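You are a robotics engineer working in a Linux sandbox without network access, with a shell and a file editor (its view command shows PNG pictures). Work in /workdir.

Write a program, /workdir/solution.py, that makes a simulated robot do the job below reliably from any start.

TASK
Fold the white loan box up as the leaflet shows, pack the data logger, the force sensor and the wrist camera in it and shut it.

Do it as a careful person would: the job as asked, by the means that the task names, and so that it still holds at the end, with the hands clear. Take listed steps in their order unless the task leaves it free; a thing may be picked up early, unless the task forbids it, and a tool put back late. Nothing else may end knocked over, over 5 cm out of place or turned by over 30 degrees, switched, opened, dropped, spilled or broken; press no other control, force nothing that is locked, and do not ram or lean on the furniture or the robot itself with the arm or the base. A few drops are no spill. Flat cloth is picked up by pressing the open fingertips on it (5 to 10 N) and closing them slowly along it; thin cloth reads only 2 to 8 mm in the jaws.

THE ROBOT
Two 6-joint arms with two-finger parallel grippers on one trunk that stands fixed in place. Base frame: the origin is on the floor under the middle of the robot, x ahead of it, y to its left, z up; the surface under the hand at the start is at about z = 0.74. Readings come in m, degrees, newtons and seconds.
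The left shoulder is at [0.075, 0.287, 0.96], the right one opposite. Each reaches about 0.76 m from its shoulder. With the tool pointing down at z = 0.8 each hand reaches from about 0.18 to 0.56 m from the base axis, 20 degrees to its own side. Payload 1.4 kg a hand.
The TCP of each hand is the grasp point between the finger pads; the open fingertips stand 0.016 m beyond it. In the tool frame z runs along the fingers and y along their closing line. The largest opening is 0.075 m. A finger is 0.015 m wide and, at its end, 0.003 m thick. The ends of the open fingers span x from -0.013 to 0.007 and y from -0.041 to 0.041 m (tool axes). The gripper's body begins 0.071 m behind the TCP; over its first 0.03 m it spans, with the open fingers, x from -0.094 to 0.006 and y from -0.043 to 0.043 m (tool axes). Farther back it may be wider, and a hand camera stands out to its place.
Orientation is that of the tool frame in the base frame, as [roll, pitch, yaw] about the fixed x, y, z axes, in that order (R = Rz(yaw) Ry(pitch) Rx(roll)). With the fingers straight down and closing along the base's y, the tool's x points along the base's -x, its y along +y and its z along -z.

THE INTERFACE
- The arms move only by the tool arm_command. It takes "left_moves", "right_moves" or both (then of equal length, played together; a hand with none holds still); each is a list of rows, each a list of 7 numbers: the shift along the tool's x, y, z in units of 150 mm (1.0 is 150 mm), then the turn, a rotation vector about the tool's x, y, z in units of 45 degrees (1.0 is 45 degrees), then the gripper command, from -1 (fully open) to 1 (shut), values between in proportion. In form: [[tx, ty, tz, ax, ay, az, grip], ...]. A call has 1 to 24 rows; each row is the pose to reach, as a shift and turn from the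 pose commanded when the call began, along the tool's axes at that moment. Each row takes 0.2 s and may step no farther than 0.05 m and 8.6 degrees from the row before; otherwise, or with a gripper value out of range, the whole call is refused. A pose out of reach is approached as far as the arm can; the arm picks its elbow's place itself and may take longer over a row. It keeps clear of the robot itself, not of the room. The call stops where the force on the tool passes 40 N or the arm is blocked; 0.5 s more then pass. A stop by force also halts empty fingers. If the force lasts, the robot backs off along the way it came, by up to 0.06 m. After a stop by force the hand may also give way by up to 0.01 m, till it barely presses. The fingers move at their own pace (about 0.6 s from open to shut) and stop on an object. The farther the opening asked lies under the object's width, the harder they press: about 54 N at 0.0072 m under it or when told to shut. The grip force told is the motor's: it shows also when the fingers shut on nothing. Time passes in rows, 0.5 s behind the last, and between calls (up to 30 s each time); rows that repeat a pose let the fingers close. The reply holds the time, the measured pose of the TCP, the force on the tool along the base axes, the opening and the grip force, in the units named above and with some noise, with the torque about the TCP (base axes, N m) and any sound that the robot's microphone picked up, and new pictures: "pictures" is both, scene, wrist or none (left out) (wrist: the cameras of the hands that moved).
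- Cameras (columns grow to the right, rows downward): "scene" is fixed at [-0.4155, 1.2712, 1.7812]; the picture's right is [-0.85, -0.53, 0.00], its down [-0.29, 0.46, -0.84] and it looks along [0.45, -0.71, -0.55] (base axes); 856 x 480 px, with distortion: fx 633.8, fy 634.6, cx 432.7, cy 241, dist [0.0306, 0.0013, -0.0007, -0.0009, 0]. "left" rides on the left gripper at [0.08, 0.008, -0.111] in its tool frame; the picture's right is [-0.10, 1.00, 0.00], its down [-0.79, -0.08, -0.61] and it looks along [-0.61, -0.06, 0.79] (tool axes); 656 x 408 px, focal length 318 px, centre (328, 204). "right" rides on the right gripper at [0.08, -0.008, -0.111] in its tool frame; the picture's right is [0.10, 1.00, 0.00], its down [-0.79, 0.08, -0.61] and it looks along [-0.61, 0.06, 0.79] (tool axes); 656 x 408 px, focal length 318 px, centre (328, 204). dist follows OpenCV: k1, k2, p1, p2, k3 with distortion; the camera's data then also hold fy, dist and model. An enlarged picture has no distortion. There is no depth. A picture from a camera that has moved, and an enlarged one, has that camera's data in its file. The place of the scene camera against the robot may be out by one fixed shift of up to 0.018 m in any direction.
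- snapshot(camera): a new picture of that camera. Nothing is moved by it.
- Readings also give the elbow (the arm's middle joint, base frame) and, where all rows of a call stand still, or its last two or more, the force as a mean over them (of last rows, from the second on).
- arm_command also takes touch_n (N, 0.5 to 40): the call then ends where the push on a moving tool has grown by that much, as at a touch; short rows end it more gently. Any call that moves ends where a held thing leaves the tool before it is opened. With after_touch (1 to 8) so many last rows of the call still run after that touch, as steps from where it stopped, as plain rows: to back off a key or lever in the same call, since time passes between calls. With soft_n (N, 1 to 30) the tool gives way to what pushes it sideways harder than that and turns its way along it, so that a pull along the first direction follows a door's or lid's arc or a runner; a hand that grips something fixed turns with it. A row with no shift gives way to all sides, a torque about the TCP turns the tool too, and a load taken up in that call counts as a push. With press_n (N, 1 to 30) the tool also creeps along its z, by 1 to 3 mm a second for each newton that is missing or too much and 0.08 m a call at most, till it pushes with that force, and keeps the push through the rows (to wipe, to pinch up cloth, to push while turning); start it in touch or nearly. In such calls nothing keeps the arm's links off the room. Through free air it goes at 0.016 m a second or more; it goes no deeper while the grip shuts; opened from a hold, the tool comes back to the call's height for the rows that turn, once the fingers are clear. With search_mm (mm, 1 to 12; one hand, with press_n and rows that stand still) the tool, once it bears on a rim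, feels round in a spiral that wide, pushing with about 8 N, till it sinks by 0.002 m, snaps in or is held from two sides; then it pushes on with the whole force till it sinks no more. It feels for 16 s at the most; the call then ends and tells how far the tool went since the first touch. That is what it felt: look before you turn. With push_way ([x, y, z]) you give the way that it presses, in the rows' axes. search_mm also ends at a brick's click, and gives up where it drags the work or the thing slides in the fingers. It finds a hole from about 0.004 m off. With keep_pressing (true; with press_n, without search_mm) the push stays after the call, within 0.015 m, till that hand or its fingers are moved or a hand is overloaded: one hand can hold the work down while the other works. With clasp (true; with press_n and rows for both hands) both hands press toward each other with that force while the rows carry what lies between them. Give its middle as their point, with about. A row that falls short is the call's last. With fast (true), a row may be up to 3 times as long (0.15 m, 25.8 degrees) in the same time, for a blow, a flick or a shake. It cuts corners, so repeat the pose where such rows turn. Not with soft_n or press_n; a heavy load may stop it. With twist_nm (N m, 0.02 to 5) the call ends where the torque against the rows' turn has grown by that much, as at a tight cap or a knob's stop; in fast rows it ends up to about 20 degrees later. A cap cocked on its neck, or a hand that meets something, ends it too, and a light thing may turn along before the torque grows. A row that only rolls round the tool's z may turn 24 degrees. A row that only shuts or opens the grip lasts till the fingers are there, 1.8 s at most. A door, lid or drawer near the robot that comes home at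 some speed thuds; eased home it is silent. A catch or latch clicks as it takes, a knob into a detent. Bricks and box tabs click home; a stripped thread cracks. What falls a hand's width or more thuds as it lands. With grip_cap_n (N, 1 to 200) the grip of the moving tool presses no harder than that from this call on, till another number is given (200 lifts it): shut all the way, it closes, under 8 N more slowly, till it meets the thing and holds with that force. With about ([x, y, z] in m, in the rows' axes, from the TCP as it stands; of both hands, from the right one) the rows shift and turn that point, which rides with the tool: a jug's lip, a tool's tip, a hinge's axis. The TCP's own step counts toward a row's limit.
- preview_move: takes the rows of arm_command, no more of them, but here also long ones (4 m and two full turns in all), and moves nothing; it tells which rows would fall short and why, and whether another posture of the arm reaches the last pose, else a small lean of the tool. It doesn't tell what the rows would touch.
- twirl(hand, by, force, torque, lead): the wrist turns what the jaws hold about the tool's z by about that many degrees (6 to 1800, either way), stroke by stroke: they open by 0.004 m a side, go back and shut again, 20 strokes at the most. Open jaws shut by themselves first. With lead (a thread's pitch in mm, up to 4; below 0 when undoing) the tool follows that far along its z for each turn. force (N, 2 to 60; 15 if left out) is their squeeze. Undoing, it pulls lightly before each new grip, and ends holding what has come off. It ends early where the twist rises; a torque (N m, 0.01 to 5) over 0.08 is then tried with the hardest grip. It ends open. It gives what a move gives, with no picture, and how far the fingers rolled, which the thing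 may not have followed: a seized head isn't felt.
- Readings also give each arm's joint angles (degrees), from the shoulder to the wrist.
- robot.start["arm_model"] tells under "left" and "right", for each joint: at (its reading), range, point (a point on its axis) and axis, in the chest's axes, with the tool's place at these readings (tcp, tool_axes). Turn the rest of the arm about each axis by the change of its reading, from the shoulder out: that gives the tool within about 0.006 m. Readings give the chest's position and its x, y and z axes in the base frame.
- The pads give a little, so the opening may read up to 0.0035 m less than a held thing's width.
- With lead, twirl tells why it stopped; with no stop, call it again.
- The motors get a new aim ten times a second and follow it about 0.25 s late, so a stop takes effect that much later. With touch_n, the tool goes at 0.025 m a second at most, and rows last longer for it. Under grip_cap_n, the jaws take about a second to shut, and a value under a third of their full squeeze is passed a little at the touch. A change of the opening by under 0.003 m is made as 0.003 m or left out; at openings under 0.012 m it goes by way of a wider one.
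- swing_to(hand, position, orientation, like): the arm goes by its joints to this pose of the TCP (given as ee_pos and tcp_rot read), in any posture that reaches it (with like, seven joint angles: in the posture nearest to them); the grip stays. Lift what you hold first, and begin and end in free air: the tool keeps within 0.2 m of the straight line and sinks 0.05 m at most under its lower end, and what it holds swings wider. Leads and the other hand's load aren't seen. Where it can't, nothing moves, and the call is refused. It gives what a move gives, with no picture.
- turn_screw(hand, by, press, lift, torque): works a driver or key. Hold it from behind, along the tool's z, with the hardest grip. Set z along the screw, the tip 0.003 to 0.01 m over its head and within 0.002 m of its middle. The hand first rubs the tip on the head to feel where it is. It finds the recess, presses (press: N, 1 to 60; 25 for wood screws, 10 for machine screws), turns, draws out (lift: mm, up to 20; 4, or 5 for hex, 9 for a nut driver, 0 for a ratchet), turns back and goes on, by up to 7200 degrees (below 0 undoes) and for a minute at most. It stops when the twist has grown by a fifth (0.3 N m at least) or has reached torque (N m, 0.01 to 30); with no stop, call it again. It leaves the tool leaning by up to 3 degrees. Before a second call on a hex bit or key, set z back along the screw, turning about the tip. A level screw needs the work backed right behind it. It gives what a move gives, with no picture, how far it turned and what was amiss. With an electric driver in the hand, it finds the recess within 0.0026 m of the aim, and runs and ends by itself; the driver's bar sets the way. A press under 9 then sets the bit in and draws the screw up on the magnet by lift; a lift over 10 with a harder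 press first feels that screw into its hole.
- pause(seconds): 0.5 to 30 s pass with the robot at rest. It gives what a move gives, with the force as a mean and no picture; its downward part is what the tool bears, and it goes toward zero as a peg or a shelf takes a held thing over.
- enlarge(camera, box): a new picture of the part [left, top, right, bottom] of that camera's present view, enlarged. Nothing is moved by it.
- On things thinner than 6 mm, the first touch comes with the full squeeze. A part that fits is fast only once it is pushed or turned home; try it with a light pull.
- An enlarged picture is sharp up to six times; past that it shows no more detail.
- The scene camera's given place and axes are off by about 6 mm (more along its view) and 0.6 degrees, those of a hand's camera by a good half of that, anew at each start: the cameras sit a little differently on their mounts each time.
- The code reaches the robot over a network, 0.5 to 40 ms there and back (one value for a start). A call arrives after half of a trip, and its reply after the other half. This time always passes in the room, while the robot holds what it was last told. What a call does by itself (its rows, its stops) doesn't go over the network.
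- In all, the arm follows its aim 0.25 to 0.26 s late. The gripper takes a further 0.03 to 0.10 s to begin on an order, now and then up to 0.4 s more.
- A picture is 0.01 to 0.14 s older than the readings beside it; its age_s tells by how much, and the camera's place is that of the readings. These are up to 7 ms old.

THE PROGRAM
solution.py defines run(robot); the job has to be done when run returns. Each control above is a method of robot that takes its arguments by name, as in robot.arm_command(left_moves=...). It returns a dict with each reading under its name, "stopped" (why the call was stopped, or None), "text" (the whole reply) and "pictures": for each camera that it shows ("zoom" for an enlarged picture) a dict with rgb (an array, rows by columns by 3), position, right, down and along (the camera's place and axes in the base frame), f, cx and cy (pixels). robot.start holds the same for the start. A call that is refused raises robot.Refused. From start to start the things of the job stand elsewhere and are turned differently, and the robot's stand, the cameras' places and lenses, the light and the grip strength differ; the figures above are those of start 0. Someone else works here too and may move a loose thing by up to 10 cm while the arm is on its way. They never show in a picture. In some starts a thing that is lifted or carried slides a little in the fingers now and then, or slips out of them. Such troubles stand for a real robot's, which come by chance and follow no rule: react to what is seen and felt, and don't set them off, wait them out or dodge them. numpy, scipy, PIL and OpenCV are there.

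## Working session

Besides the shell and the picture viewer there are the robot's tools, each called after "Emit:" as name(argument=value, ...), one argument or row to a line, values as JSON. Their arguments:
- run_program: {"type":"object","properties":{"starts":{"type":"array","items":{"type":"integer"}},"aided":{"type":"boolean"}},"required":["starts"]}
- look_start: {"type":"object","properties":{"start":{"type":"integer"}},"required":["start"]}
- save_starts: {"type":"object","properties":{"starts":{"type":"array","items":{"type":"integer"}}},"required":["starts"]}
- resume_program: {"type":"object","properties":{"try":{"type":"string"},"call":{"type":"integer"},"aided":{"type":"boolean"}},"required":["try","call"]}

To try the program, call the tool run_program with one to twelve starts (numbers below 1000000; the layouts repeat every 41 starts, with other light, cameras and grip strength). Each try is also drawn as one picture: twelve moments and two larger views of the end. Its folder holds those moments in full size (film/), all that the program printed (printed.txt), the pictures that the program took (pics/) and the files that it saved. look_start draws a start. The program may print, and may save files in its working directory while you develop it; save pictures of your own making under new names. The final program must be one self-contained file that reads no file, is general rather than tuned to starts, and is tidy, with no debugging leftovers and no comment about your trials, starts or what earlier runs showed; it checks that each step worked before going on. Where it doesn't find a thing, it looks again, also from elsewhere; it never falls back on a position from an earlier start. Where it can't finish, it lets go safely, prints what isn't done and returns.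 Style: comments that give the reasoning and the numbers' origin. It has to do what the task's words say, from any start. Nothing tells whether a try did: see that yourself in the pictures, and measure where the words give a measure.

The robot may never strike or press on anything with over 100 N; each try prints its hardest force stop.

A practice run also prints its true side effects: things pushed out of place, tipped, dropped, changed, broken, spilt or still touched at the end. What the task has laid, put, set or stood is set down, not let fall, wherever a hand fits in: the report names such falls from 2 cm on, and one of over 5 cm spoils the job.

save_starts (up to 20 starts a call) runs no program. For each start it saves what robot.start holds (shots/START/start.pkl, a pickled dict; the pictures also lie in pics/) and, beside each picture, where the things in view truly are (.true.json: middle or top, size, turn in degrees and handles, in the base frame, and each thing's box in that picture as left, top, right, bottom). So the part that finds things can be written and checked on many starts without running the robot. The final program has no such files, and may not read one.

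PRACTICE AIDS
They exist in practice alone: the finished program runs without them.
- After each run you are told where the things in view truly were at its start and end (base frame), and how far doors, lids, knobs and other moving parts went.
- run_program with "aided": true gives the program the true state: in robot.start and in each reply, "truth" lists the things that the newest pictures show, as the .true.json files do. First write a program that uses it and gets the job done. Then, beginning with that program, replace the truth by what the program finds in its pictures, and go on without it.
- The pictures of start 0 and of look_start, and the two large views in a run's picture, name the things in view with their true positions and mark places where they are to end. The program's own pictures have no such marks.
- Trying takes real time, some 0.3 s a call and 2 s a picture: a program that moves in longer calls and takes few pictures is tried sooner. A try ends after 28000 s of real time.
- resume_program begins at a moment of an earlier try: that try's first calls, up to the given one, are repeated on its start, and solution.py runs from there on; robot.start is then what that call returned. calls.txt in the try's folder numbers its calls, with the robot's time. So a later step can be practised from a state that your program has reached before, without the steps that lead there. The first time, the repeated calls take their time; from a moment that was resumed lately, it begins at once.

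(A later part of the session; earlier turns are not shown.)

```bash
cd /workdir; cp -r src src_082; ls runs/082_start300 runs/082_start300/pics | head -30; ls runs/082_start300/pics | wc -l; tail -n 200 runs/082_start300/calls.txt | cut -c1-160 | head -60
```

```text
runs/082_start300:
calls.txt
film
film.png
pics
printed.txt
solution.py

runs/082_start300/pics:
000_left.json
000_left.png
000_right.json
000_right.png
000_scene.json
000_scene.png
007_left.json
007_left.png
011_left.json
011_left.png
014_left.json
014_left.png
018_left.json
018_left.png
021_left.json
021_left.png
025_left.json
025_left.png
029_left.json
029_left.png
033_right.json
214
501 954.6 s pause
502 954.7 s snapshot
503 957.8 s arm_command
504 958.8 s pause
505 958.8 s snapshot
506 961.9 s arm_command
507 962.9 s pause
508 962.9 s snapshot
509 964.0 s pause
510 964.0 s snapshot
511 970.0 s arm_command
512 975.4 s arm_command
513 977.3 s arm_command
514 981.7 s arm_command
515 983.8 s arm_command
516 985.6 s arm_command
517 987.6 s arm_command
518 992.8 s arm_command
519 995.9 s arm_command
520 997.7 s arm_command
521 998.5 s arm_command
522 1000.6 s arm_command
523 1001.6 s arm_command
524 1009.1 s pause
525 1011.2 s arm_command
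526 1014.7 s pause
527 1017.5 s arm_command
528 1018.5 s pause
529 1018.5 s snapshot
530 1019.6 s pause
531 1019.6 s snapshot
532 1025.7 s arm_command
533 1031.0 s arm_command
534 1033.1 s arm_command
535 1038.4 s arm_command
536 1039.2 s arm_command
537 1044.3 s arm_command
538 1047.5 s arm_command
539 1049.1 s arm_command
540 1049.8 s arm_command
541 1052.0 s arm_command
542 1052.9 s arm_command
543 1060.4 s pause
544 1062.8 s arm_command
545 1066.3 s pause
546 1069.1 s arm_command
547 1070.2 s pause
548 1070.2 s snapshot
549 1071.2 s pause
550 1071.2 s snapshot
551 1077.3 s arm_command
552 1082.7 s arm_command
553 1084.6 s arm_command
554 1089.9 s arm_command
555 1091.2 s arm_command
556 1096.3 s arm_command
557 1099.5 s arm_command
558 1101.0 s arm_command
559 1102.0 s arm_command
560 1104.1 s arm_command
```

View /workdir/runs/082_start300/film.png

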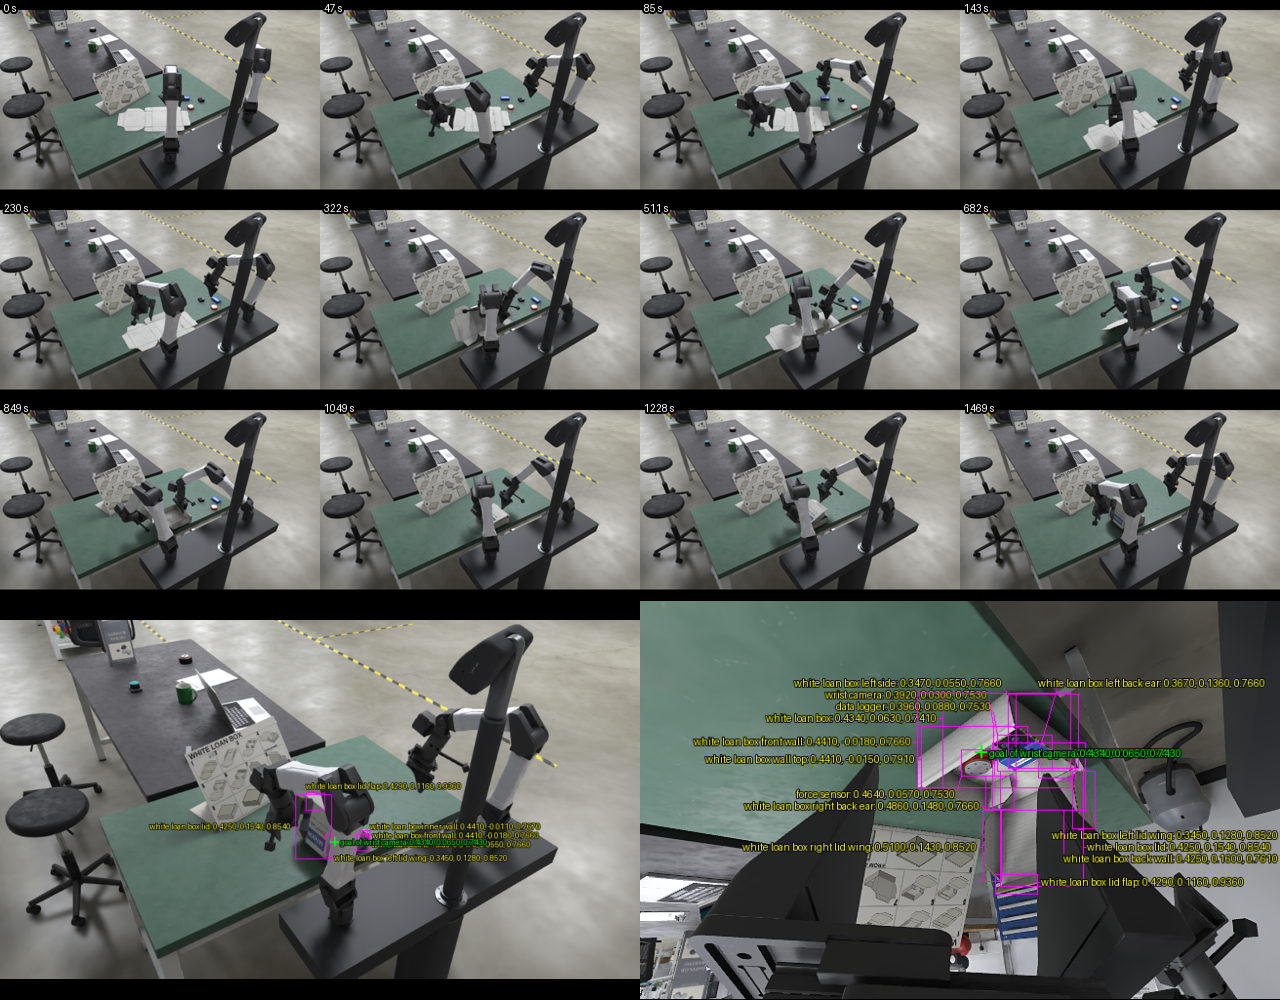

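View /workdir/runs/082_start307/film.png

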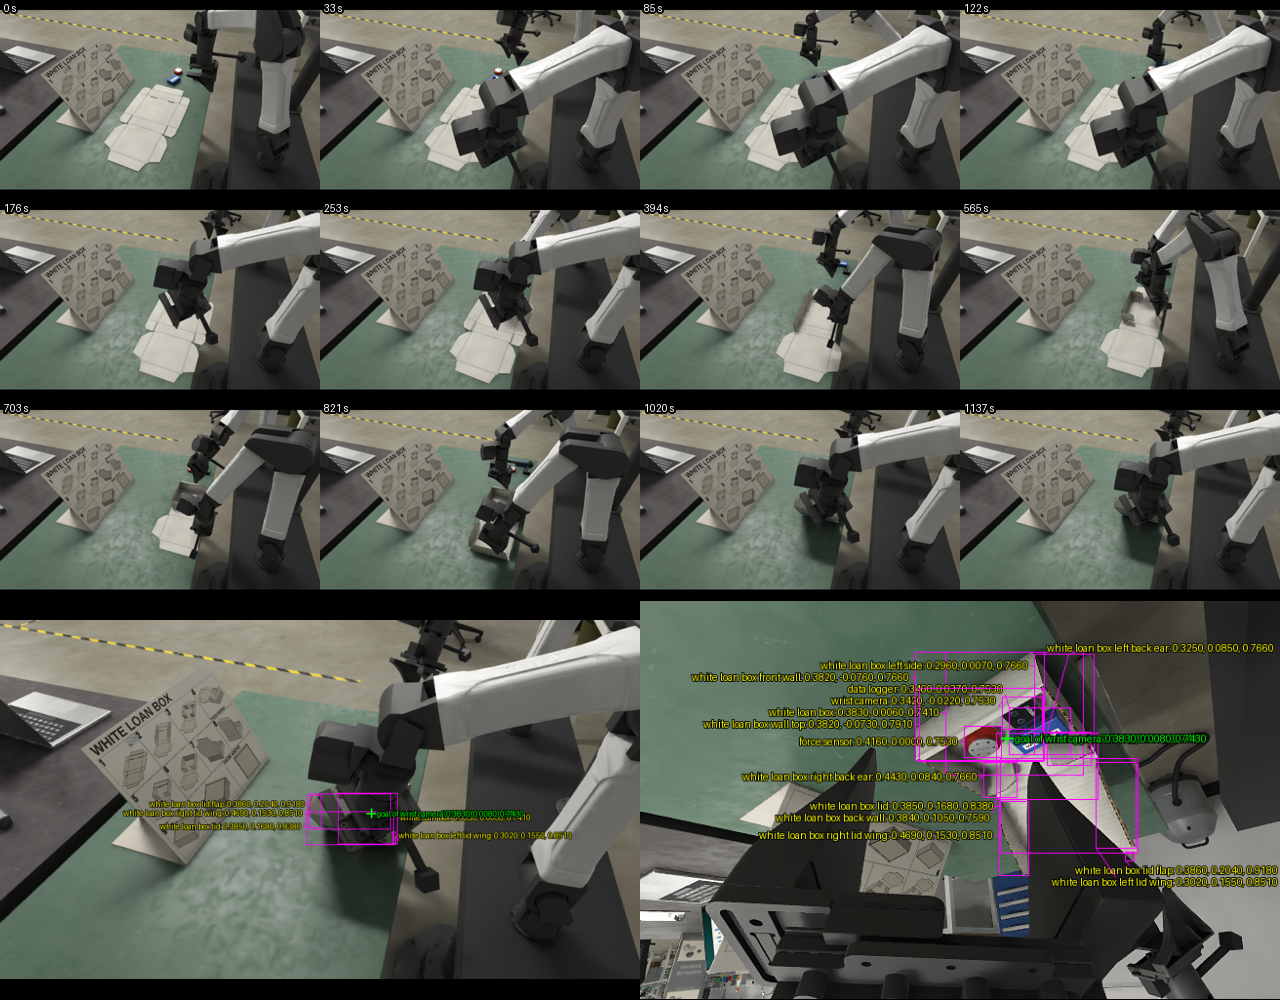

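```bash
cd /workdir && cat dev/mk.py dev/rec.py; cat dev/tr.sh dev/t20.py dev/ang.py; cat runs/082_start300/pics/007_left.json
```

```text
# mk.py [first last [runglob pattern]] -> dev build of solution.py; pattern: resume just before the first call made in that function
import sys,glob,pickle
a=sys.argv[1:]+['0','99'][len(sys.argv)-1:];st={}
for d in sorted(glob.glob('/workdir/runs/'+a[2])) if len(a)>2 else ():
    log=pickle.load(open(d+'/log.pkl','rb'));off=log[0][1].get('offset',0)
    i=int(a[3])-off if a[3].isdigit() else next((i-1 for i,(n,r) in enumerate(log) if a[3] in r['where']),None)
    if i is None: continue
    state=log[min(i+1,len(log)-1)][1]['state']
    while 'clock' not in log[i][1]: i-=1
    st[log[i][1]['clock']]=(state,i+off+2);print(d.split('/')[-1],i+off)
open('/workdir/solution.py','w').write(''.join(open(f).read() for f in sorted(glob.glob('/workdir/src/*.py')))+'\nFIRST,LAST,STATES=%s,%s,%r\n'%(a[0],a[1],st)+open('/workdir/dev/rec.py').read())

# ---- development only: recorder
import pickle,traceback,builtins
np.set_printoptions(precision=1,suppress=True,linewidth=200)
class Rec:
    def __init__(s,robot): s.r=robot;s.start=robot.start;s.Refused=robot.Refused;s.log=[];s.T={};s.job=None;s.old={};s.f=open('trace.txt','w');s.add('start',robot.start,True)
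    def add(s,n,r,keep=False):
        s.T.update({t['name'].replace('white loan box','').strip():t for t in r.get('truth',[])})
        j=s.job;st=[f for f in traceback.extract_stack() if 'solution' in f.filename and f.name not in('run','f','add','play','wait','<module>','<genexpr>','<listcomp>')]
        s.log.append((n,dict(r,where=[f.name for f in st],state=j and state(j),pictures={c:{k:v for k,v in p.items() if keep or k!='rgb'} for c,p in (r.get('pictures') or {}).items()})))
        if not j or 'clock' not in r or n=='pause' and st[-1].name in('view','grip'): return
        t='%d t%.0f %s'%(len(s.log)-1+CALL,r['clock'],'/'.join(f.name for f in st[-2:]))
        for a in j.arms:
            if a.name+'_moves' in s.k and st[-1].name!='view':
                a.read(r);t+=' %s%s e%s F%s o%.1f'%(a.name[0],a.tip().round(),(a.tip()-a.goal()[0]).round() if not a.rows else '',(a.force@a.frame.R).round(),a.opening)
        if '' in s.T and j.box:
            b=s.T[''];t+=' |%s %.0f/%.0f '%(j.box.local(np.array(b['centre'])*1000-TABLE).round(),b['yaw']-j.box.yaw,b['tilt'])
        now={''.join(w[0] for w in n.split()):round(v['now']) for n,v in s.T.items() if 'now' in v}
        ch={k:v for k,v in now.items() if abs(v-s.old.get(k,0))>1};s.old.update(ch);t+=' '.join('%s=%d'%kv for kv in sorted(ch.items()))
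        if r.get('heard'):t+=' HEARD '+str(r['heard'])
        if r['stopped'] or 'out of reach' in r['text']:t+=' STOP '+str(r['stopped'])+str([l for l in r['text'].split('\n') if 'reach' in l])
        print(' '.join(t.replace('. ',' ').replace('.]',']').replace('-0 ','0 ').replace('-0]','0]').split()).replace('[ ','['),file=s.f,flush=True)
    def __getattr__(s,n):
        def f(**k): s.k=k;r=getattr(s.r,n)(**k);s.add(n,r);return r
        return f
    def save(s): pickle.dump(s.log,open('log.pkl','wb'))
def state(j):
    xy=lambda f:f and [float(v) for v in(*f.origin[:2],f.yaw)]
    return dict(box=xy(j.box),items={n:xy(f) for n,f in j.items.items()},arms=[(a.errors.tolist(),a.friction_scale.tolist()) for a in j.arms],
                plain=dict(folds={k:float(v) for k,v in j.folds.items()},unpacked=list(j.unpacked),clicks=j.clicks,**{k:getattr(j,k) and int(getattr(j,k)) for k in('near_edge','right_edge','leaflet')}))
def run(robot):
    global print,CALL
    STATE,CALL=STATES[min(STATES,key=lambda c:abs(c-robot.start['clock']))] if robot.start['clock']>5 else (None,0);robot.start['offset']=CALL
    if STATE: robot.start['pictures']={c:robot.snapshot(camera=c)['pictures'][c] for c in('left','right')}
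    robot=Rec(robot);job=robot.job=Folder(robot)
    def print(*a,**k):
        builtins.print(*a,**k)
        if not k:builtins.print('#####',*a,file=robot.f)
    init=Fit.__init__
    def fit(s,views,*a,**k):
        init(s,views,*a,**k)
        if s.given or len(views)>1:print('   fit',s.hits,s.against,*['%s:%d'%(n,v) for n,v in s.given.items() if job.folds.get(n)!=v],s.frame.origin.round(),'%.0f'%s.frame.yaw,*['%s=%.0f'%(''.join(w[0] for w in n.split()) if ' ' in n else n,v) for n,v in s.folds.items() if abs(v-s.given.get(n,0))>2],file=robot.f)
    Fit.__init__=fit
    if STATE:
        job.box=spot(*STATE['box']);job.items={n:spot(*v) for n,v in STATE['items'].items()};job.__dict__.update(STATE['plain']);job.views=[]
        for a,(e,f) in zip(job.arms,STATE['arms']):a.calibrate(np.array(e));a.friction_scale=np.array(f);a.gap=a.opening
    try: work(job,steps(job)[FIRST*bool(STATE):LAST])
    finally: robot.save()
# tr.sh run pattern count [skip-regex]
f=/workdir/runs/$1/trace.txt; n=$(grep -n -- "$2" $f | head -1 | cut -d: -f1); tail -n +$n $f | head -$3 | grep -v -- "${4:-zzzz}" | sed 's/ t[0-9]* [a-z_]*\// /' | cut -c1-${W:-200}
# flap tip at each call of the first shut
import sys,pickle,glob,numpy as np
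for d in sorted(sum((glob.glob('/workdir/runs/'+g) for g in sys.argv[1:]),[])):
    try: log=pickle.load(open(d+'/log.pkl','rb'))
    except Exception: continue
    T={};out=[];seen=False
    for i,(n,r) in enumerate(log):
        T.update({t['name'].replace('white loan box','').strip():t for t in r.get('truth',[])})
        g={''.join(w[0] for w in n.split()):v['now'] for n,v in T.items() if 'now' in v}
        w=r['where']
        if 'shut' in w and w[-1]=='lift_lid': seen=True;out=[] if len(out)<3 else out
        elif seen and w[-1]=='shut' and len(out)<7:
            u=lambda a:np.array([np.cos(np.radians(a)),np.sin(np.radians(a))])
            s=g['bw']+g['l'];p=np.array([81.5,1.5])+49.1*u(g['bw'])+151.4*u(s)+42*u(s+g['lf'])
            out.append('%3.0f/%3.0f(%3.0f %3.0f)'%(s,g['lf'],*p))
    print(d.split('/')[-1][:13].ljust(13),*out[1:])
# ang.py run first last keys...
import sys,pickle
log=pickle.load(open('/workdir/runs/%s/log.pkl'%sys.argv[1],'rb'));T={};off=log[0][1].get('offset',0)
for i,(n,r) in enumerate(log):
    T.update({t['name'].replace('white loan box','').strip():t for t in r.get('truth',[])})
    g={''.join(w[0] for w in n.split()):v['now'] for n,v in T.items() if 'now' in v}
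    seen={''.join(w[0] for w in t['name'].replace('white loan box','').split()) for t in r.get('truth',[])}
    if int(sys.argv[2])<=i+off<=int(sys.argv[3]) and 'clock' in r: print(i+off,r['where'][-1],*['%s=%.0f%s'%(k,g[k],'' if k in seen else '?') for k in sys.argv[4:]])
{"position": [0.2784, 0.3967, 1.045], "right": [0.7685, 0.6392, 0.0275], "down": [0.3785, -0.4887, 0.7862], "along": [0.5159, -0.5938, -0.6175], "f": 318.1, "cx": 328.0, "cy": 204.0, "age_s": 0.129}
```

```bash
cd /workdir && sed -n 470,663p runs/082_start307/calls.txt | awk '{printf "%s:%s:%s ", $1,$2,substr($4,1,5)}'; echo; ls runs/082_start307/pics | grep png | tail -n 50 | tr '\n' ' '; cat dev/lib.py
```

```text
470:906.6:arm_c 471:907.5:arm_c 472:909.2:arm_c 473:911.8:arm_c 474:912.8:pause 475:912.9:snaps 476:913.9:pause 477:913.9:snaps 478:916.6:arm_c 479:917.7:pause 480:917.7:snaps 481:918.7:pause 482:918.8:snaps 483:922.6:swing 484:923.3:swing 485:924.1:arm_c 486:926.0:arm_c 487:926.8:arm_c 488:928.7:arm_c 489:929.9:arm_c 490:930.9:pause 491:930.9:snaps 492:932.0:pause 493:932.0:snaps 494:934.9:arm_c 495:935.9:pause 496:936.0:snaps 497:937.6:arm_c 498:939.1:arm_c 499:941.7:arm_c 500:942.7:pause 501:947.0:arm_c 502:949.3:arm_c 503:950.1:arm_c 504:950.8:arm_c 505:952.3:arm_c 506:954.9:arm_c 507:955.9:pause 508:955.9:snaps 509:957.0:pause 510:957.0:snaps 511:959.7:arm_c 512:960.8:pause 513:960.8:snaps 514:961.8:pause 515:961.9:snaps 516:965.5:swing 517:966.3:swing 518:967.0:arm_c 519:968.9:arm_c 520:969.7:arm_c 521:971.8:arm_c 522:973.0:arm_c 523:974.0:pause 524:974.0:snaps 525:975.1:pause 526:975.1:snaps 527:978.0:arm_c 528:979.1:pause 529:979.1:snaps 530:980.7:arm_c 531:982.2:arm_c 532:984.0:arm_c 533:985.0:pause 534:989.3:arm_c 535:991.5:arm_c 536:992.2:arm_c 537:993.1:arm_c 538:995.0:arm_c 539:997.5:arm_c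 540:998.6:pause 541:998.6:snaps 542:999.6:pause 543:999.7:snaps 544:1002.3:arm_c 545:1003.3:pause 546:1003.3:snaps 547:1004.4:pause 548:1004.4:snaps 549:1009.6:arm_c 550:1010.4:swing 551:1011.1:swing 552:1011.9:arm_c 553:1013.8:arm_c 554:1014.6:arm_c 555:1016.3:arm_c 556:1017.1:swing 557:1019.4:arm_c 558:1020.2:swing 559:1021.2:pause 560:1021.2:snaps 561:1022.3:pause 562:1022.3:snaps 563:1025.2:arm_c 564:1025.9:swing 565:1026.7:swing 566:1027.4:arm_c 567:1030.0:arm_c 568:1030.7:arm_c 569:1032.0:arm_c 570:1032.7:swing 571:1035.1:arm_c 572:1035.8:swing 573:1036.9:pause 574:1036.9:snaps 575:1038.0:pause 576:1038.0:snaps 577:1040.8:arm_c 578:1041.6:swing 579:1042.3:swing 580:1043.1:arm_c 581:1045.6:arm_c 582:1046.4:arm_c 583:1048.1:arm_c 584:1048.9:swing 585:1051.2:arm_c 586:1052.0:swing 587:1053.0:pause 588:1053.0:snaps 589:1054.1:pause 590:1054.1:snaps 591:1056.7:arm_c 592:1057.7:pause 593:1057.7:snaps 594:1058.8:pause 595:1058.8:snaps 596:1061.7:arm_c 597:1062.4:swing 598:1063.2:swing 599:1063.9:arm_c 600:1065.8:arm_c 601:1066.6:arm_c 602:1068.1:arm_c 603:1068.9:swing 604:1071.5:arm_c 605:1072.2:swing 606:1073.2:pause 607:1073.3:snaps 608:1074.3:pause 609:1074.3:snaps 610:1077.2:arm_c 611:1077.9:swing 612:1078.7:swing 613:1079.4:arm_c 614:1082.0:arm_c 615:1082.7:arm_c 616:1085.0:arm_c 617:1086.2:arm_c 618:1087.2:pause 619:1087.2:snaps 620:1088.3:pause 621:1088.3:snaps 622:1091.5:arm_c 623:1092.2:swing 624:1093.0:swing 625:1093.7:arm_c 626:1096.3:arm_c 627:1097.0:arm_c 628:1099.5:arm_c 629:1100.6:arm_c 630:1101.6:pause 631:1101.7:snaps 632:1102.7:pause 633:1102.8:snaps 634:1105.2:arm_c 635:1106.2:pause 636:1106.2:snaps 637:1107.3:pause 638:1107.3:snaps 639:1109.8:arm_c 640:1110.5:swing 641:1111.3:swing 642:1112.0:arm_c 643:1114.0:arm_c 644:1114.7:arm_c 645:1117.1:arm_c 646:1118.2:arm_c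 647:1119.2:pause 648:1119.3:snaps 649:1120.3:pause 650:1120.3:snaps 651:1122.8:arm_c 652:1123.6:swing 653:1124.3:swing 654:1125.1:arm_c 655:1127.6:arm_c 656:1128.4:arm_c 657:1130.7:arm_c 658:1131.5:swing 659:1132.2:swing 660:1133.0:arm_c 661:1134.6:arm_c 662:1135.3:arm_c 663:1136.9:arm_c 
363_right.png 380_left.png 382_right.png 417_left.png 419_right.png 445_left.png 447_right.png 472_left.png 474_right.png 492_left.png 494_right.png 512_left.png 514_right.png 517_right.png 529_left.png 531_right.png 534_left.png 537_right.png 546_left.png 548_right.png 551_right.png 563_left.png 565_right.png 568_left.png 570_right.png 580_left.png 582_right.png 585_right.png 597_left.png 599_right.png 602_left.png 604_right.png 617_left.png 619_right.png 631_left.png 633_right.png 645_left.png 647_right.png 650_left.png 652_right.png 664_left.png 667_right.png 677_left.png 679_right.png 689_left.png 691_right.png 694_left.png 696_right.png 706_left.png 708_right.png import glob,pickle,json,time,sys
for f in sorted(glob.glob('/workdir/src/*.py')): exec(compile(open(f).read(),f,'exec'))
np.set_printoptions(precision=1,suppress=True,linewidth=200)
TRUE=[spot(o[0]*1000,o[1]*1000,np.degrees(y)) for o,y in (pickle.load(open('/workdir/dev/trueposes.pkl','rb'))[i] for i in range(41))]
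def arms(): return [Arm(h,vec(60,y,220)) for h,y in(('left',300),('right',-300))]
def draw(v,frame,folds={},text=''):
    im=np.ascontiguousarray(np.uint8(v.rgb.clip(0,255))[...,::-1]);fr=panel_frames(frame,folds);k,n,w=v.silhouette(fr)
    if len(k):
        px=v.project(edge_points(fr,v.camera().origin)[k]);e,ok=v.find_edges(px,n,3)
        b=v.ground(px+7*n)[:,:2];st=sample(v.card,px+7*n)*np.all((v.bare[0]<b)&(b<v.bare[1]),1);gr=w*sample(v.table,px-4*n)
        for p,o,s_,g in zip(px,ok,st,gr): cv2.circle(im,tuple(int(c) for c in (p*16).round()),24,(255,0,0) if o else (0,255,255) if s_>.5 else (0,0,255) if g>.5 else (255,0,255),-1,cv2.LINE_AA,4)
    cv2.putText(im,text,(5,400),0,.9,(0,255,255),2);return im
def montage(ims,cols=4,w=400):
    ims=[cv2.resize(i,(w,w*i.shape[0]//i.shape[1]),interpolation=cv2.INTER_AREA) for i in ims];ims+=[0*ims[0]]*(-len(ims)%cols)
    cv2.imwrite('/tmp/m.png',np.vstack([np.hstack(ims[i:i+cols]) for i in range(0,len(ims),cols)]))
def load(run,A=None):
    "views of a run, with .n (call number), .truth"
    d=glob.glob('/workdir/runs/'+run)[0];log=pickle.load(open(d+'/log.pkl','rb'));A=A or arms();V=[];T={}
    files=[f for f in sorted(glob.glob(d+'/pics/*.png'),key=lambda f:int(f.split('/')[-1].split('_')[0])) if '/000_' not in f]
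    for i,(n,r) in enumerate(log):
        T=dict(T,**{t['name'].replace('white loan box','').strip():t for t in r.get('truth',[])})
        if 'left_ee_pos' in r:
            for a in A:a.read(r)
        for c,p in sorted(r['pictures'].items()):
            k=0
            if 'rgb' not in p: f=files.pop(0);p['rgb']=cv2.imread(f)[...,::-1];k=int(f.split('/')[-1].split('_')[0])
            if c in('left','right'): v=View(A[c=='right'],p);v.n=i+log[0][1].get('offset',0);v.file=k;v.truth=T;v.opening=v.arm.opening;v.where=r.get('where',[]);v.state=r.get('state');V.append(v)
    return A,V
def bench(A,V):
    b=Bench.__new__(Bench);b.arms=A;b.left,b.right=A;b.surveys=[];b.views=V
    f=Sighting(V[0],search(V[:1],spot(420,160),{},230,180)).frame();b.box=spot(*f.origin[:2],f.yaw);return b
def bgr(v): return np.ascontiguousarray(np.uint8(v.rgb.clip(0,255))[...,::-1])
def crop(v,c,half,size): return cv2.resize(cv2.getRectSubPix(bgr(v),(2*half,2*half),tuple(map(float,c))),(size,size),interpolation=cv2.INTER_CUBIC)
def use(v,A):
    for a,(e,f) in zip(A,v.state['arms']):a.calibrate(np.array(e))
def truebox(v):
    t=v.truth[''];f=spot(t['centre'][0]*1000,t['centre'][1]*1000,t['yaw'])
    m={'front wall':'front','wall top':'top','inner wall':'inner','back wall':'back','lid flap':'flap'}
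    return f,{m.get(n,n.replace('right','far').replace('left','near').replace('lid wing','wing')):t['now'] for n,t in v.truth.items() if 'now' in t}
def pairs(V): return [(a,b) for a,b in zip(V,V[1:]) if 'locate' in a.where and a.arm.side>0]
```

```bash
cd /workdir; ls runs/082_start300/pics | grep png | tail -n 34 | tr '\n' ' '; cat dev/mont.py; P=runs/082_start307/pics; python3 dev/mont.py 2 640 $P/512_left.png $P/514_right.png $P/529_left.png $P/531_right.png $P/534_left.png $P/537_right.png; python3 dev/mk.py
```

```text
502_left.png 504_right.png 507_right.png 520_left.png 522_right.png 525_right.png 537_left.png 539_right.png 542_right.png 555_left.png 557_right.png 560_right.png 563_left.png 565_right.png 585_left.png 587_right.png 605_left.png 607_right.png 625_left.png 627_right.png 630_left.png 632_right.png 641_left.png 643_right.png 661_left.png 663_right.png 681_left.png 683_right.png 701_left.png 703_right.png 720_left.png 722_right.png 740_left.png 742_right.png import sys
from PIL import Image, ImageDraw
# usage: mont.py cols width files...
cols=int(sys.argv[1]); w=int(sys.argv[2]); fs=sys.argv[3:]
ims=[Image.open(f).convert('RGB') for f in fs]
h=int(w*0.6)
W=Image.new('RGB',(cols*w,h*((len(fs)+cols-1)//cols)))
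for i,(f,im) in enumerate(zip(fs,ims)):
    k=min(w/im.width,h/im.height); im=im.resize((int(im.width*k),int(im.height*k)),Image.LANCZOS)
    d=ImageDraw.Draw(im); t=f.split('/')[-1][:-4]; d.rectangle([0,0,6*len(t)+4,12],fill='black'); d.text((2,0),t,fill='yellow')
    W.paste(im,((i%cols)*w,(i//cols)*h))
W.save('/tmp/m.png')
```

View /tmp/m.png

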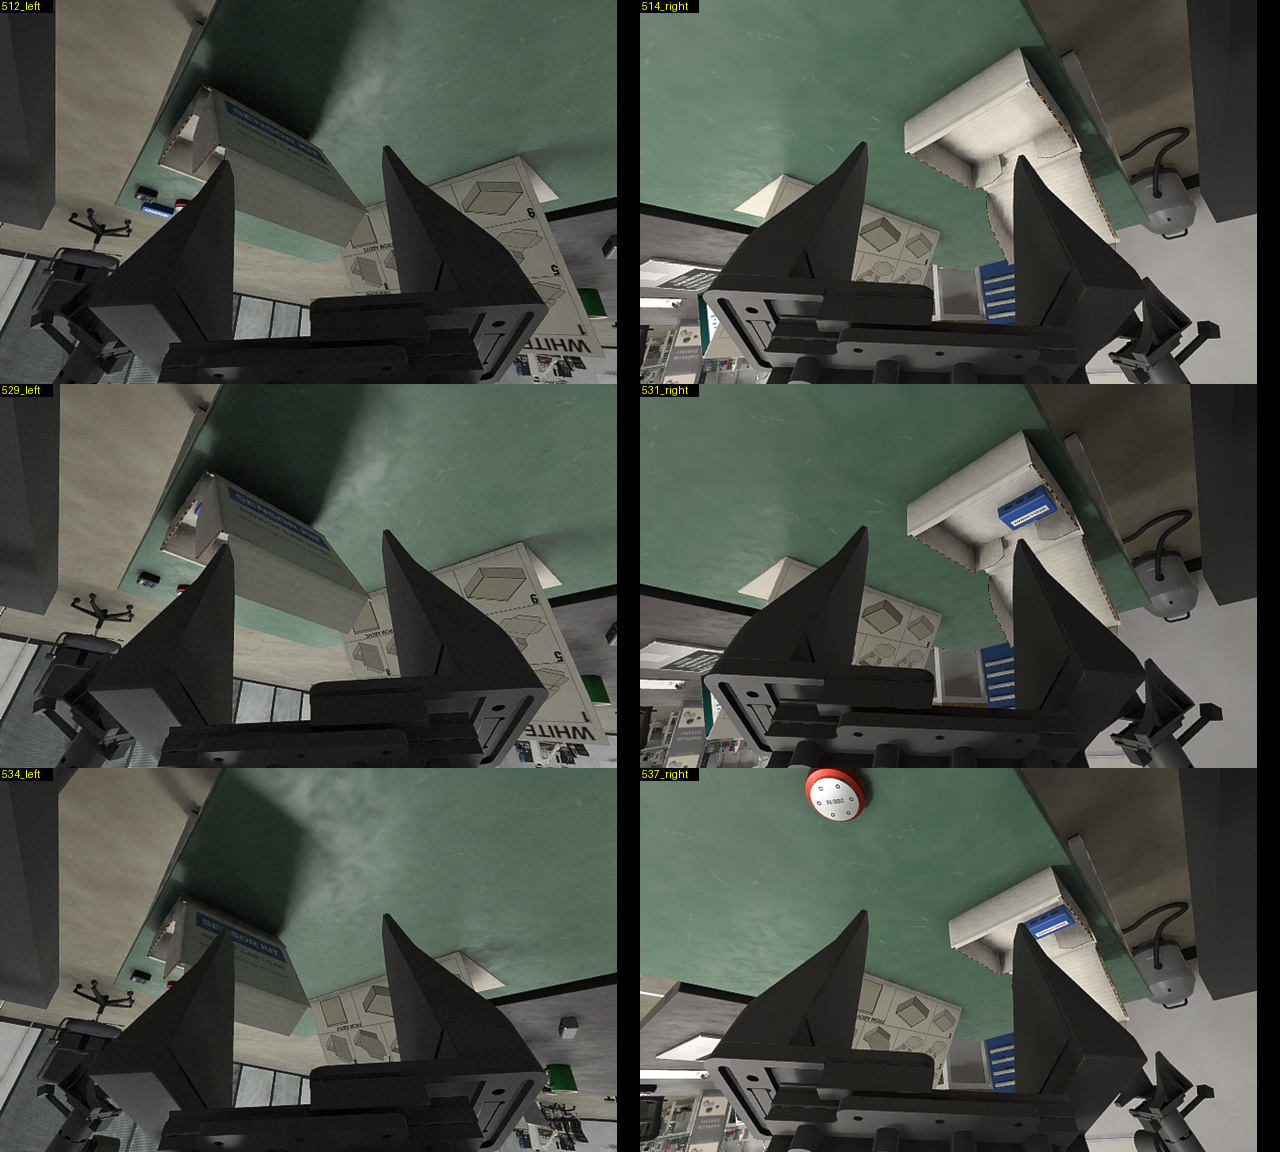

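Emit:
run_program(
  starts=[300,307,308],
  aided=true,
)

```text
start 300: the program ran to its end; ended at 1077 s after 569 calls; force stops 0; side effects: none; picture: runs/083_start300/film.png
truly, at the start (base frame, m): white loan box middle [0.467, 0.077, 0.741], turned -30.0 degrees; data logger middle [0.575, -0.201, 0.75], turned 58.0 degrees; white loan box inside top [0.468, 0.078, 0.743], turned -30.0 degrees; force sensor middle [0.459, -0.167, 0.75], turned 18.0 degrees; wrist camera middle [0.487, -0.296, 0.75], turned -9.0 degrees; white loan box left front ear middle [0.317, 0.04, 0.741], turned to -0.0 degrees (shut 90.0, open 0.0); white loan box left side middle [0.371, 0.133, 0.741], turned to 0.0 degrees (shut 90.0, open 0.0); white loan box front wall middle [0.413, -0.015, 0.741], turned to -0.0 degrees (shut 90.0, open 0.0); white loan box wall top middle [0.399, -0.039, 0.741], turned to -0.0 degrees (shut 90.0, open 0.0); white loan box left back ear middle [0.425, 0.224, 0.741], turned to 0.0 degrees (shut 90.0, open 0.0); white loan box inner wall middle [0.385, -0.063, 0.741], turned to 0.0 degrees (shut 90.0, open 0.0); white loan box back wall middle [0.521, 0.168, 0.741], turned to -0.0 degrees (shut 90.0, open 0.0); white loan box right front ear middle [0.508, -0.072, 0.741], turned to -0.0 degrees (shut 90.0, open 0.0); white loan box right side middle [0.563, 0.02, 0.741], turned to 0.0 degrees (shut 90.0, open 0.0); white loan box left lid wing middle [0.487, 0.309, 0.741], turned to 0.0 degrees (shut 90.0, open 0.0); white loan box right back ear middle [0.616, 0.112, 0.741], turned to 0.0 degrees (shut 90.0, open 0.0)
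truly, at the end (base frame, m): white loan box wall top middle [0.417, -0.062, 0.791], turned to 85.0 degrees (shut 90.0, open 0.0); white loan box front wall middle [0.417, -0.065, 0.766], turned to 89.4 degrees (shut 90.0, open 0.0); white loan box inner wall middle [0.417, -0.058, 0.767], turned to 94.1 degrees (shut 90.0, open 0.0); white loan box left side middle [0.334, 0.021, 0.766], turned to 89.6 degrees (shut 90.0, open 0.0); white loan box left lid wing middle [0.339, 0.025, 0.768], turned to 90.3 degrees (shut 90.0, open 0.0); white loan box back wall middle [0.425, 0.099, 0.766], turned to 87.7 degrees (shut 90.0, open 0.0); white loan box lid middle [0.421, 0.024, 0.787], turned to 94.8 degrees (shut 90.0, open 0.0); white loan box right side middle [0.507, 0.012, 0.766], turned to 89.6 degrees (shut 90.0, open 0.0)
truly, parts that move: white loan box left front ear turns from 90 (shut) to 0 (open) degrees: -0 at the start, -5.7 to 149.8 on the way, 89.6 at the end; white loan box left side turns from 90 (shut) to 0 (open) degrees: 0 at the start, 0 to 138.5 on the way, 89.6 at the end; white loan box front wall turns from 90 (shut) to 0 (open) degrees: -0 at the start, -2.5 to 90.6 on the way, 89.4 at the end; white loan box wall top turns from 90 (shut) to 0 (open) degrees: -0 at the start, -0 to 96.9 on the way, 85 at the end; white loan box left back ear turns from 90 (shut) to 0 (open) degrees: 0 at the start, -5.9 to 149.5 on the way, 89.7 at the end; white loan box inner wall turns from 90 (shut) to 0 (open) degrees: 0 at the start, 0 to 107.7 on the way, 94.1 at the end; white loan box back wall turns from 90 (shut) to 0 (open) degrees: -0 at the start, -6.2 to 90.5 on the way, 87.7 at the end; white loan box right front ear turns from 90 (shut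) to 0 (open) degrees: -0 at the start, -6.3 to 149.2 on the way, 89.6 at the end
The box is folded, packed and shut.

start 307: the program ran to its end; ended at 1023 s after 536 calls; force stops 0; side effects: none; picture: runs/083_start307/film.png
truly, at the start (base frame, m): white loan box middle [0.504, 0.068, 0.741], turned -4.0 degrees; data logger middle [0.484, -0.183, 0.75], turned 64.0 degrees; white loan box inside top [0.505, 0.07, 0.743], turned -4.0 degrees; force sensor middle [0.481, -0.278, 0.75], turned -32.0 degrees; wrist camera middle [0.361, -0.249, 0.75], turned -93.0 degrees; white loan box left side middle [0.394, 0.076, 0.741], turned to 0.0 degrees (shut 90.0, open 0.0); white loan box left front ear middle [0.385, -0.031, 0.741], turned to -0.0 degrees (shut 90.0, open 0.0); white loan box left back ear middle [0.402, 0.182, 0.741], turned to 0.0 degrees (shut 90.0, open 0.0); white loan box front wall middle [0.496, -0.038, 0.741], turned to -0.0 degrees (shut 90.0, open 0.0); white loan box wall top middle [0.494, -0.066, 0.741], turned to -0.0 degrees (shut 90.0, open 0.0); white loan box inner wall middle [0.492, -0.093, 0.741], turned to 0.0 degrees (shut 90.0, open 0.0); white loan box left lid wing middle [0.42, 0.285, 0.741], turned to 0.0 degrees (shut 90.0, open 0.0); white loan box back wall middle [0.513, 0.174, 0.741], turned to -0.0 degrees (shut 90.0, open 0.0); white loan box lid middle [0.52, 0.275, 0.741], turned to 0.0 degrees (shut 90.0, open 0.0); white loan box right side middle [0.615, 0.059, 0.741], turned to 0.0 degrees (shut 90.0, open 0.0); white loan box right front ear middle [0.607, -0.048, 0.741], turned to -0.0 degrees (shut 90.0, open 0.0)
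truly, at the end (base frame, m): white loan box wall top middle [0.385, -0.062, 0.791], turned to 84.9 degrees (shut 90.0, open 0.0); white loan box front wall middle [0.385, -0.065, 0.766], turned to 89.4 degrees (shut 90.0, open 0.0); white loan box inner wall middle [0.385, -0.058, 0.767], turned to 94.3 degrees (shut 90.0, open 0.0); white loan box back wall middle [0.384, 0.099, 0.766], turned to 87.5 degrees (shut 90.0, open 0.0); white loan box left side middle [0.298, 0.016, 0.766], turned to 89.5 degrees (shut 90.0, open 0.0); white loan box left lid wing middle [0.302, 0.02, 0.77], turned to 87.9 degrees (shut 90.0, open 0.0); white loan box lid middle [0.385, 0.023, 0.789], turned to 93.9 degrees (shut 90.0, open 0.0); white loan box right side middle [0.471, 0.017, 0.766], turned to 89.5 degrees (shut 90.0, open 0.0)
truly, parts that move: white loan box left side turns from 90 (shut) to 0 (open) degrees: 0 at the start, 0 to 140 on the way, 89.5 at the end; white loan box left front ear turns from 90 (shut) to 0 (open) degrees: -0 at the start, -7.9 to 149.3 on the way, 89.6 at the end; white loan box left back ear turns from 90 (shut) to 0 (open) degrees: 0 at the start, -8.1 to 149.1 on the way, 89.5 at the end; white loan box front wall turns from 90 (shut) to 0 (open) degrees: -0 at the start, -3.2 to 90.7 on the way, 89.4 at the end; white loan box wall top turns from 90 (shut) to 0 (open) degrees: -0 at the start, -0 to 96.6 on the way, 84.9 at the end; white loan box inner wall turns from 90 (shut) to 0 (open) degrees: 0 at the start, 0 to 108.2 on the way, 94.3 at the end; white loan box left lid wing turns from 90 (shut) to 0 (open) degrees: 0 at the start, 0 to 147.7 on the way, 87.9 at the end; white loan box back wall turns from 90 (shut) to 0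 (open) degrees: -0 at the start, -3.4 to 90.5 on the way, 87.5 at the end
The box is folded, packed and shut.

start 308: the program ran to its end; ended at 989 s after 525 calls; force stops 0; side effects: none; picture: runs/083_start308/film.png
truly, at the start (base frame, m): white loan box middle [0.385, 0.076, 0.741], turned -18.0 degrees; data logger middle [0.215, -0.181, 0.75], turned -81.0 degrees; white loan box inside top [0.385, 0.077, 0.743], turned -18.0 degrees; force sensor middle [0.427, -0.227, 0.75], turned -160.0 degrees; wrist camera middle [0.301, -0.227, 0.75], turned 15.0 degrees; white loan box left front ear middle [0.246, 0.007, 0.741], turned to -0.0 degrees (shut 90.0, open 0.0); white loan box left side middle [0.279, 0.11, 0.741], turned to 0.0 degrees (shut 90.0, open 0.0); white loan box front wall middle [0.352, -0.025, 0.741], turned to -0.0 degrees (shut 90.0, open 0.0); white loan box wall top middle [0.344, -0.052, 0.741], turned to -0.0 degrees (shut 90.0, open 0.0); white loan box inner wall middle [0.335, -0.078, 0.741], turned to 0.0 degrees (shut 90.0, open 0.0); white loan box left back ear middle [0.311, 0.21, 0.741], turned to 0.0 degrees (shut 90.0, open 0.0); white loan box back wall middle [0.417, 0.177, 0.741], turned to -0.0 degrees (shut 90.0, open 0.0); white loan box right front ear middle [0.458, -0.06, 0.741], turned to -0.0 degrees (shut 90.0, open 0.0); white loan box right side middle [0.491, 0.042, 0.741], turned to 0.0 degrees (shut 90.0, open 0.0); white loan box left lid wing middle [0.353, 0.307, 0.741], turned to 0.0 degrees (shut 90.0, open 0.0); white loan box right back ear middle [0.523, 0.143, 0.741], turned to 0.0 degrees (shut 90.0, open 0.0)
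truly, at the end (base frame, m): white loan box inside top [0.375, 0.017, 0.743], turned 1.0 degrees; white loan box wall top middle [0.377, -0.063, 0.791], turned to 85.5 degrees (shut 90.0, open 0.0); white loan box front wall middle [0.377, -0.067, 0.766], turned to 89.4 degrees (shut 90.0, open 0.0); white loan box inner wall middle [0.377, -0.06, 0.767], turned to 93.6 degrees (shut 90.0, open 0.0); white loan box lid flap middle [0.377, -0.055, 0.767], turned to 85.9 degrees (shut 90.0, open 0.0); white loan box back wall middle [0.374, 0.098, 0.766], turned to 87.5 degrees (shut 90.0, open 0.0); white loan box left side middle [0.289, 0.013, 0.766], turned to 89.5 degrees (shut 90.0, open 0.0); white loan box lid middle [0.375, 0.022, 0.789], turned to 93.8 degrees (shut 90.0, open 0.0); white loan box left lid wing middle [0.293, 0.018, 0.77], turned to 88.1 degrees (shut 90.0, open 0.0); white loan box right lid wing middle [0.458, 0.021, 0.77], turned to 87.8 degrees (shut 90.0, open 0.0); white loan box right side middle [0.462, 0.017, 0.766], turned to 89.5 degrees (shut 90.0, open 0.0)
truly, parts that move: white loan box left front ear turns from 90 (shut) to 0 (open) degrees: -0 at the start, -7 to 150.1 on the way, 89.6 at the end; white loan box left side turns from 90 (shut) to 0 (open) degrees: 0 at the start, 0 to 139.6 on the way, 89.5 at the end; white loan box front wall turns from 90 (shut) to 0 (open) degrees: -0 at the start, -3.5 to 90.6 on the way, 89.4 at the end; white loan box wall top turns from 90 (shut) to 0 (open) degrees: -0 at the start, -0 to 97 on the way, 85.5 at the end; white loan box inner wall turns from 90 (shut) to 0 (open) degrees: 0 at the start, 0 to 108.7 on the way, 93.6 at the end; white loan box left back ear turns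 from 90 (shut) to 0 (open) degrees: 0 at the start, -7.3 to 148.9 on the way, 89.5 at the end; white loan box back wall turns from 90 (shut) to 0 (open) degrees: -0 at the start, -3.2 to 90.5 on the way, 87.5 at the end; white loan box right front ear turns from 90 (shut) to 0 (open) degrees: -0 at the start, -7.2 to 147.9 on the way, 89.6 at the end
The box is folded, packed and shut.
```

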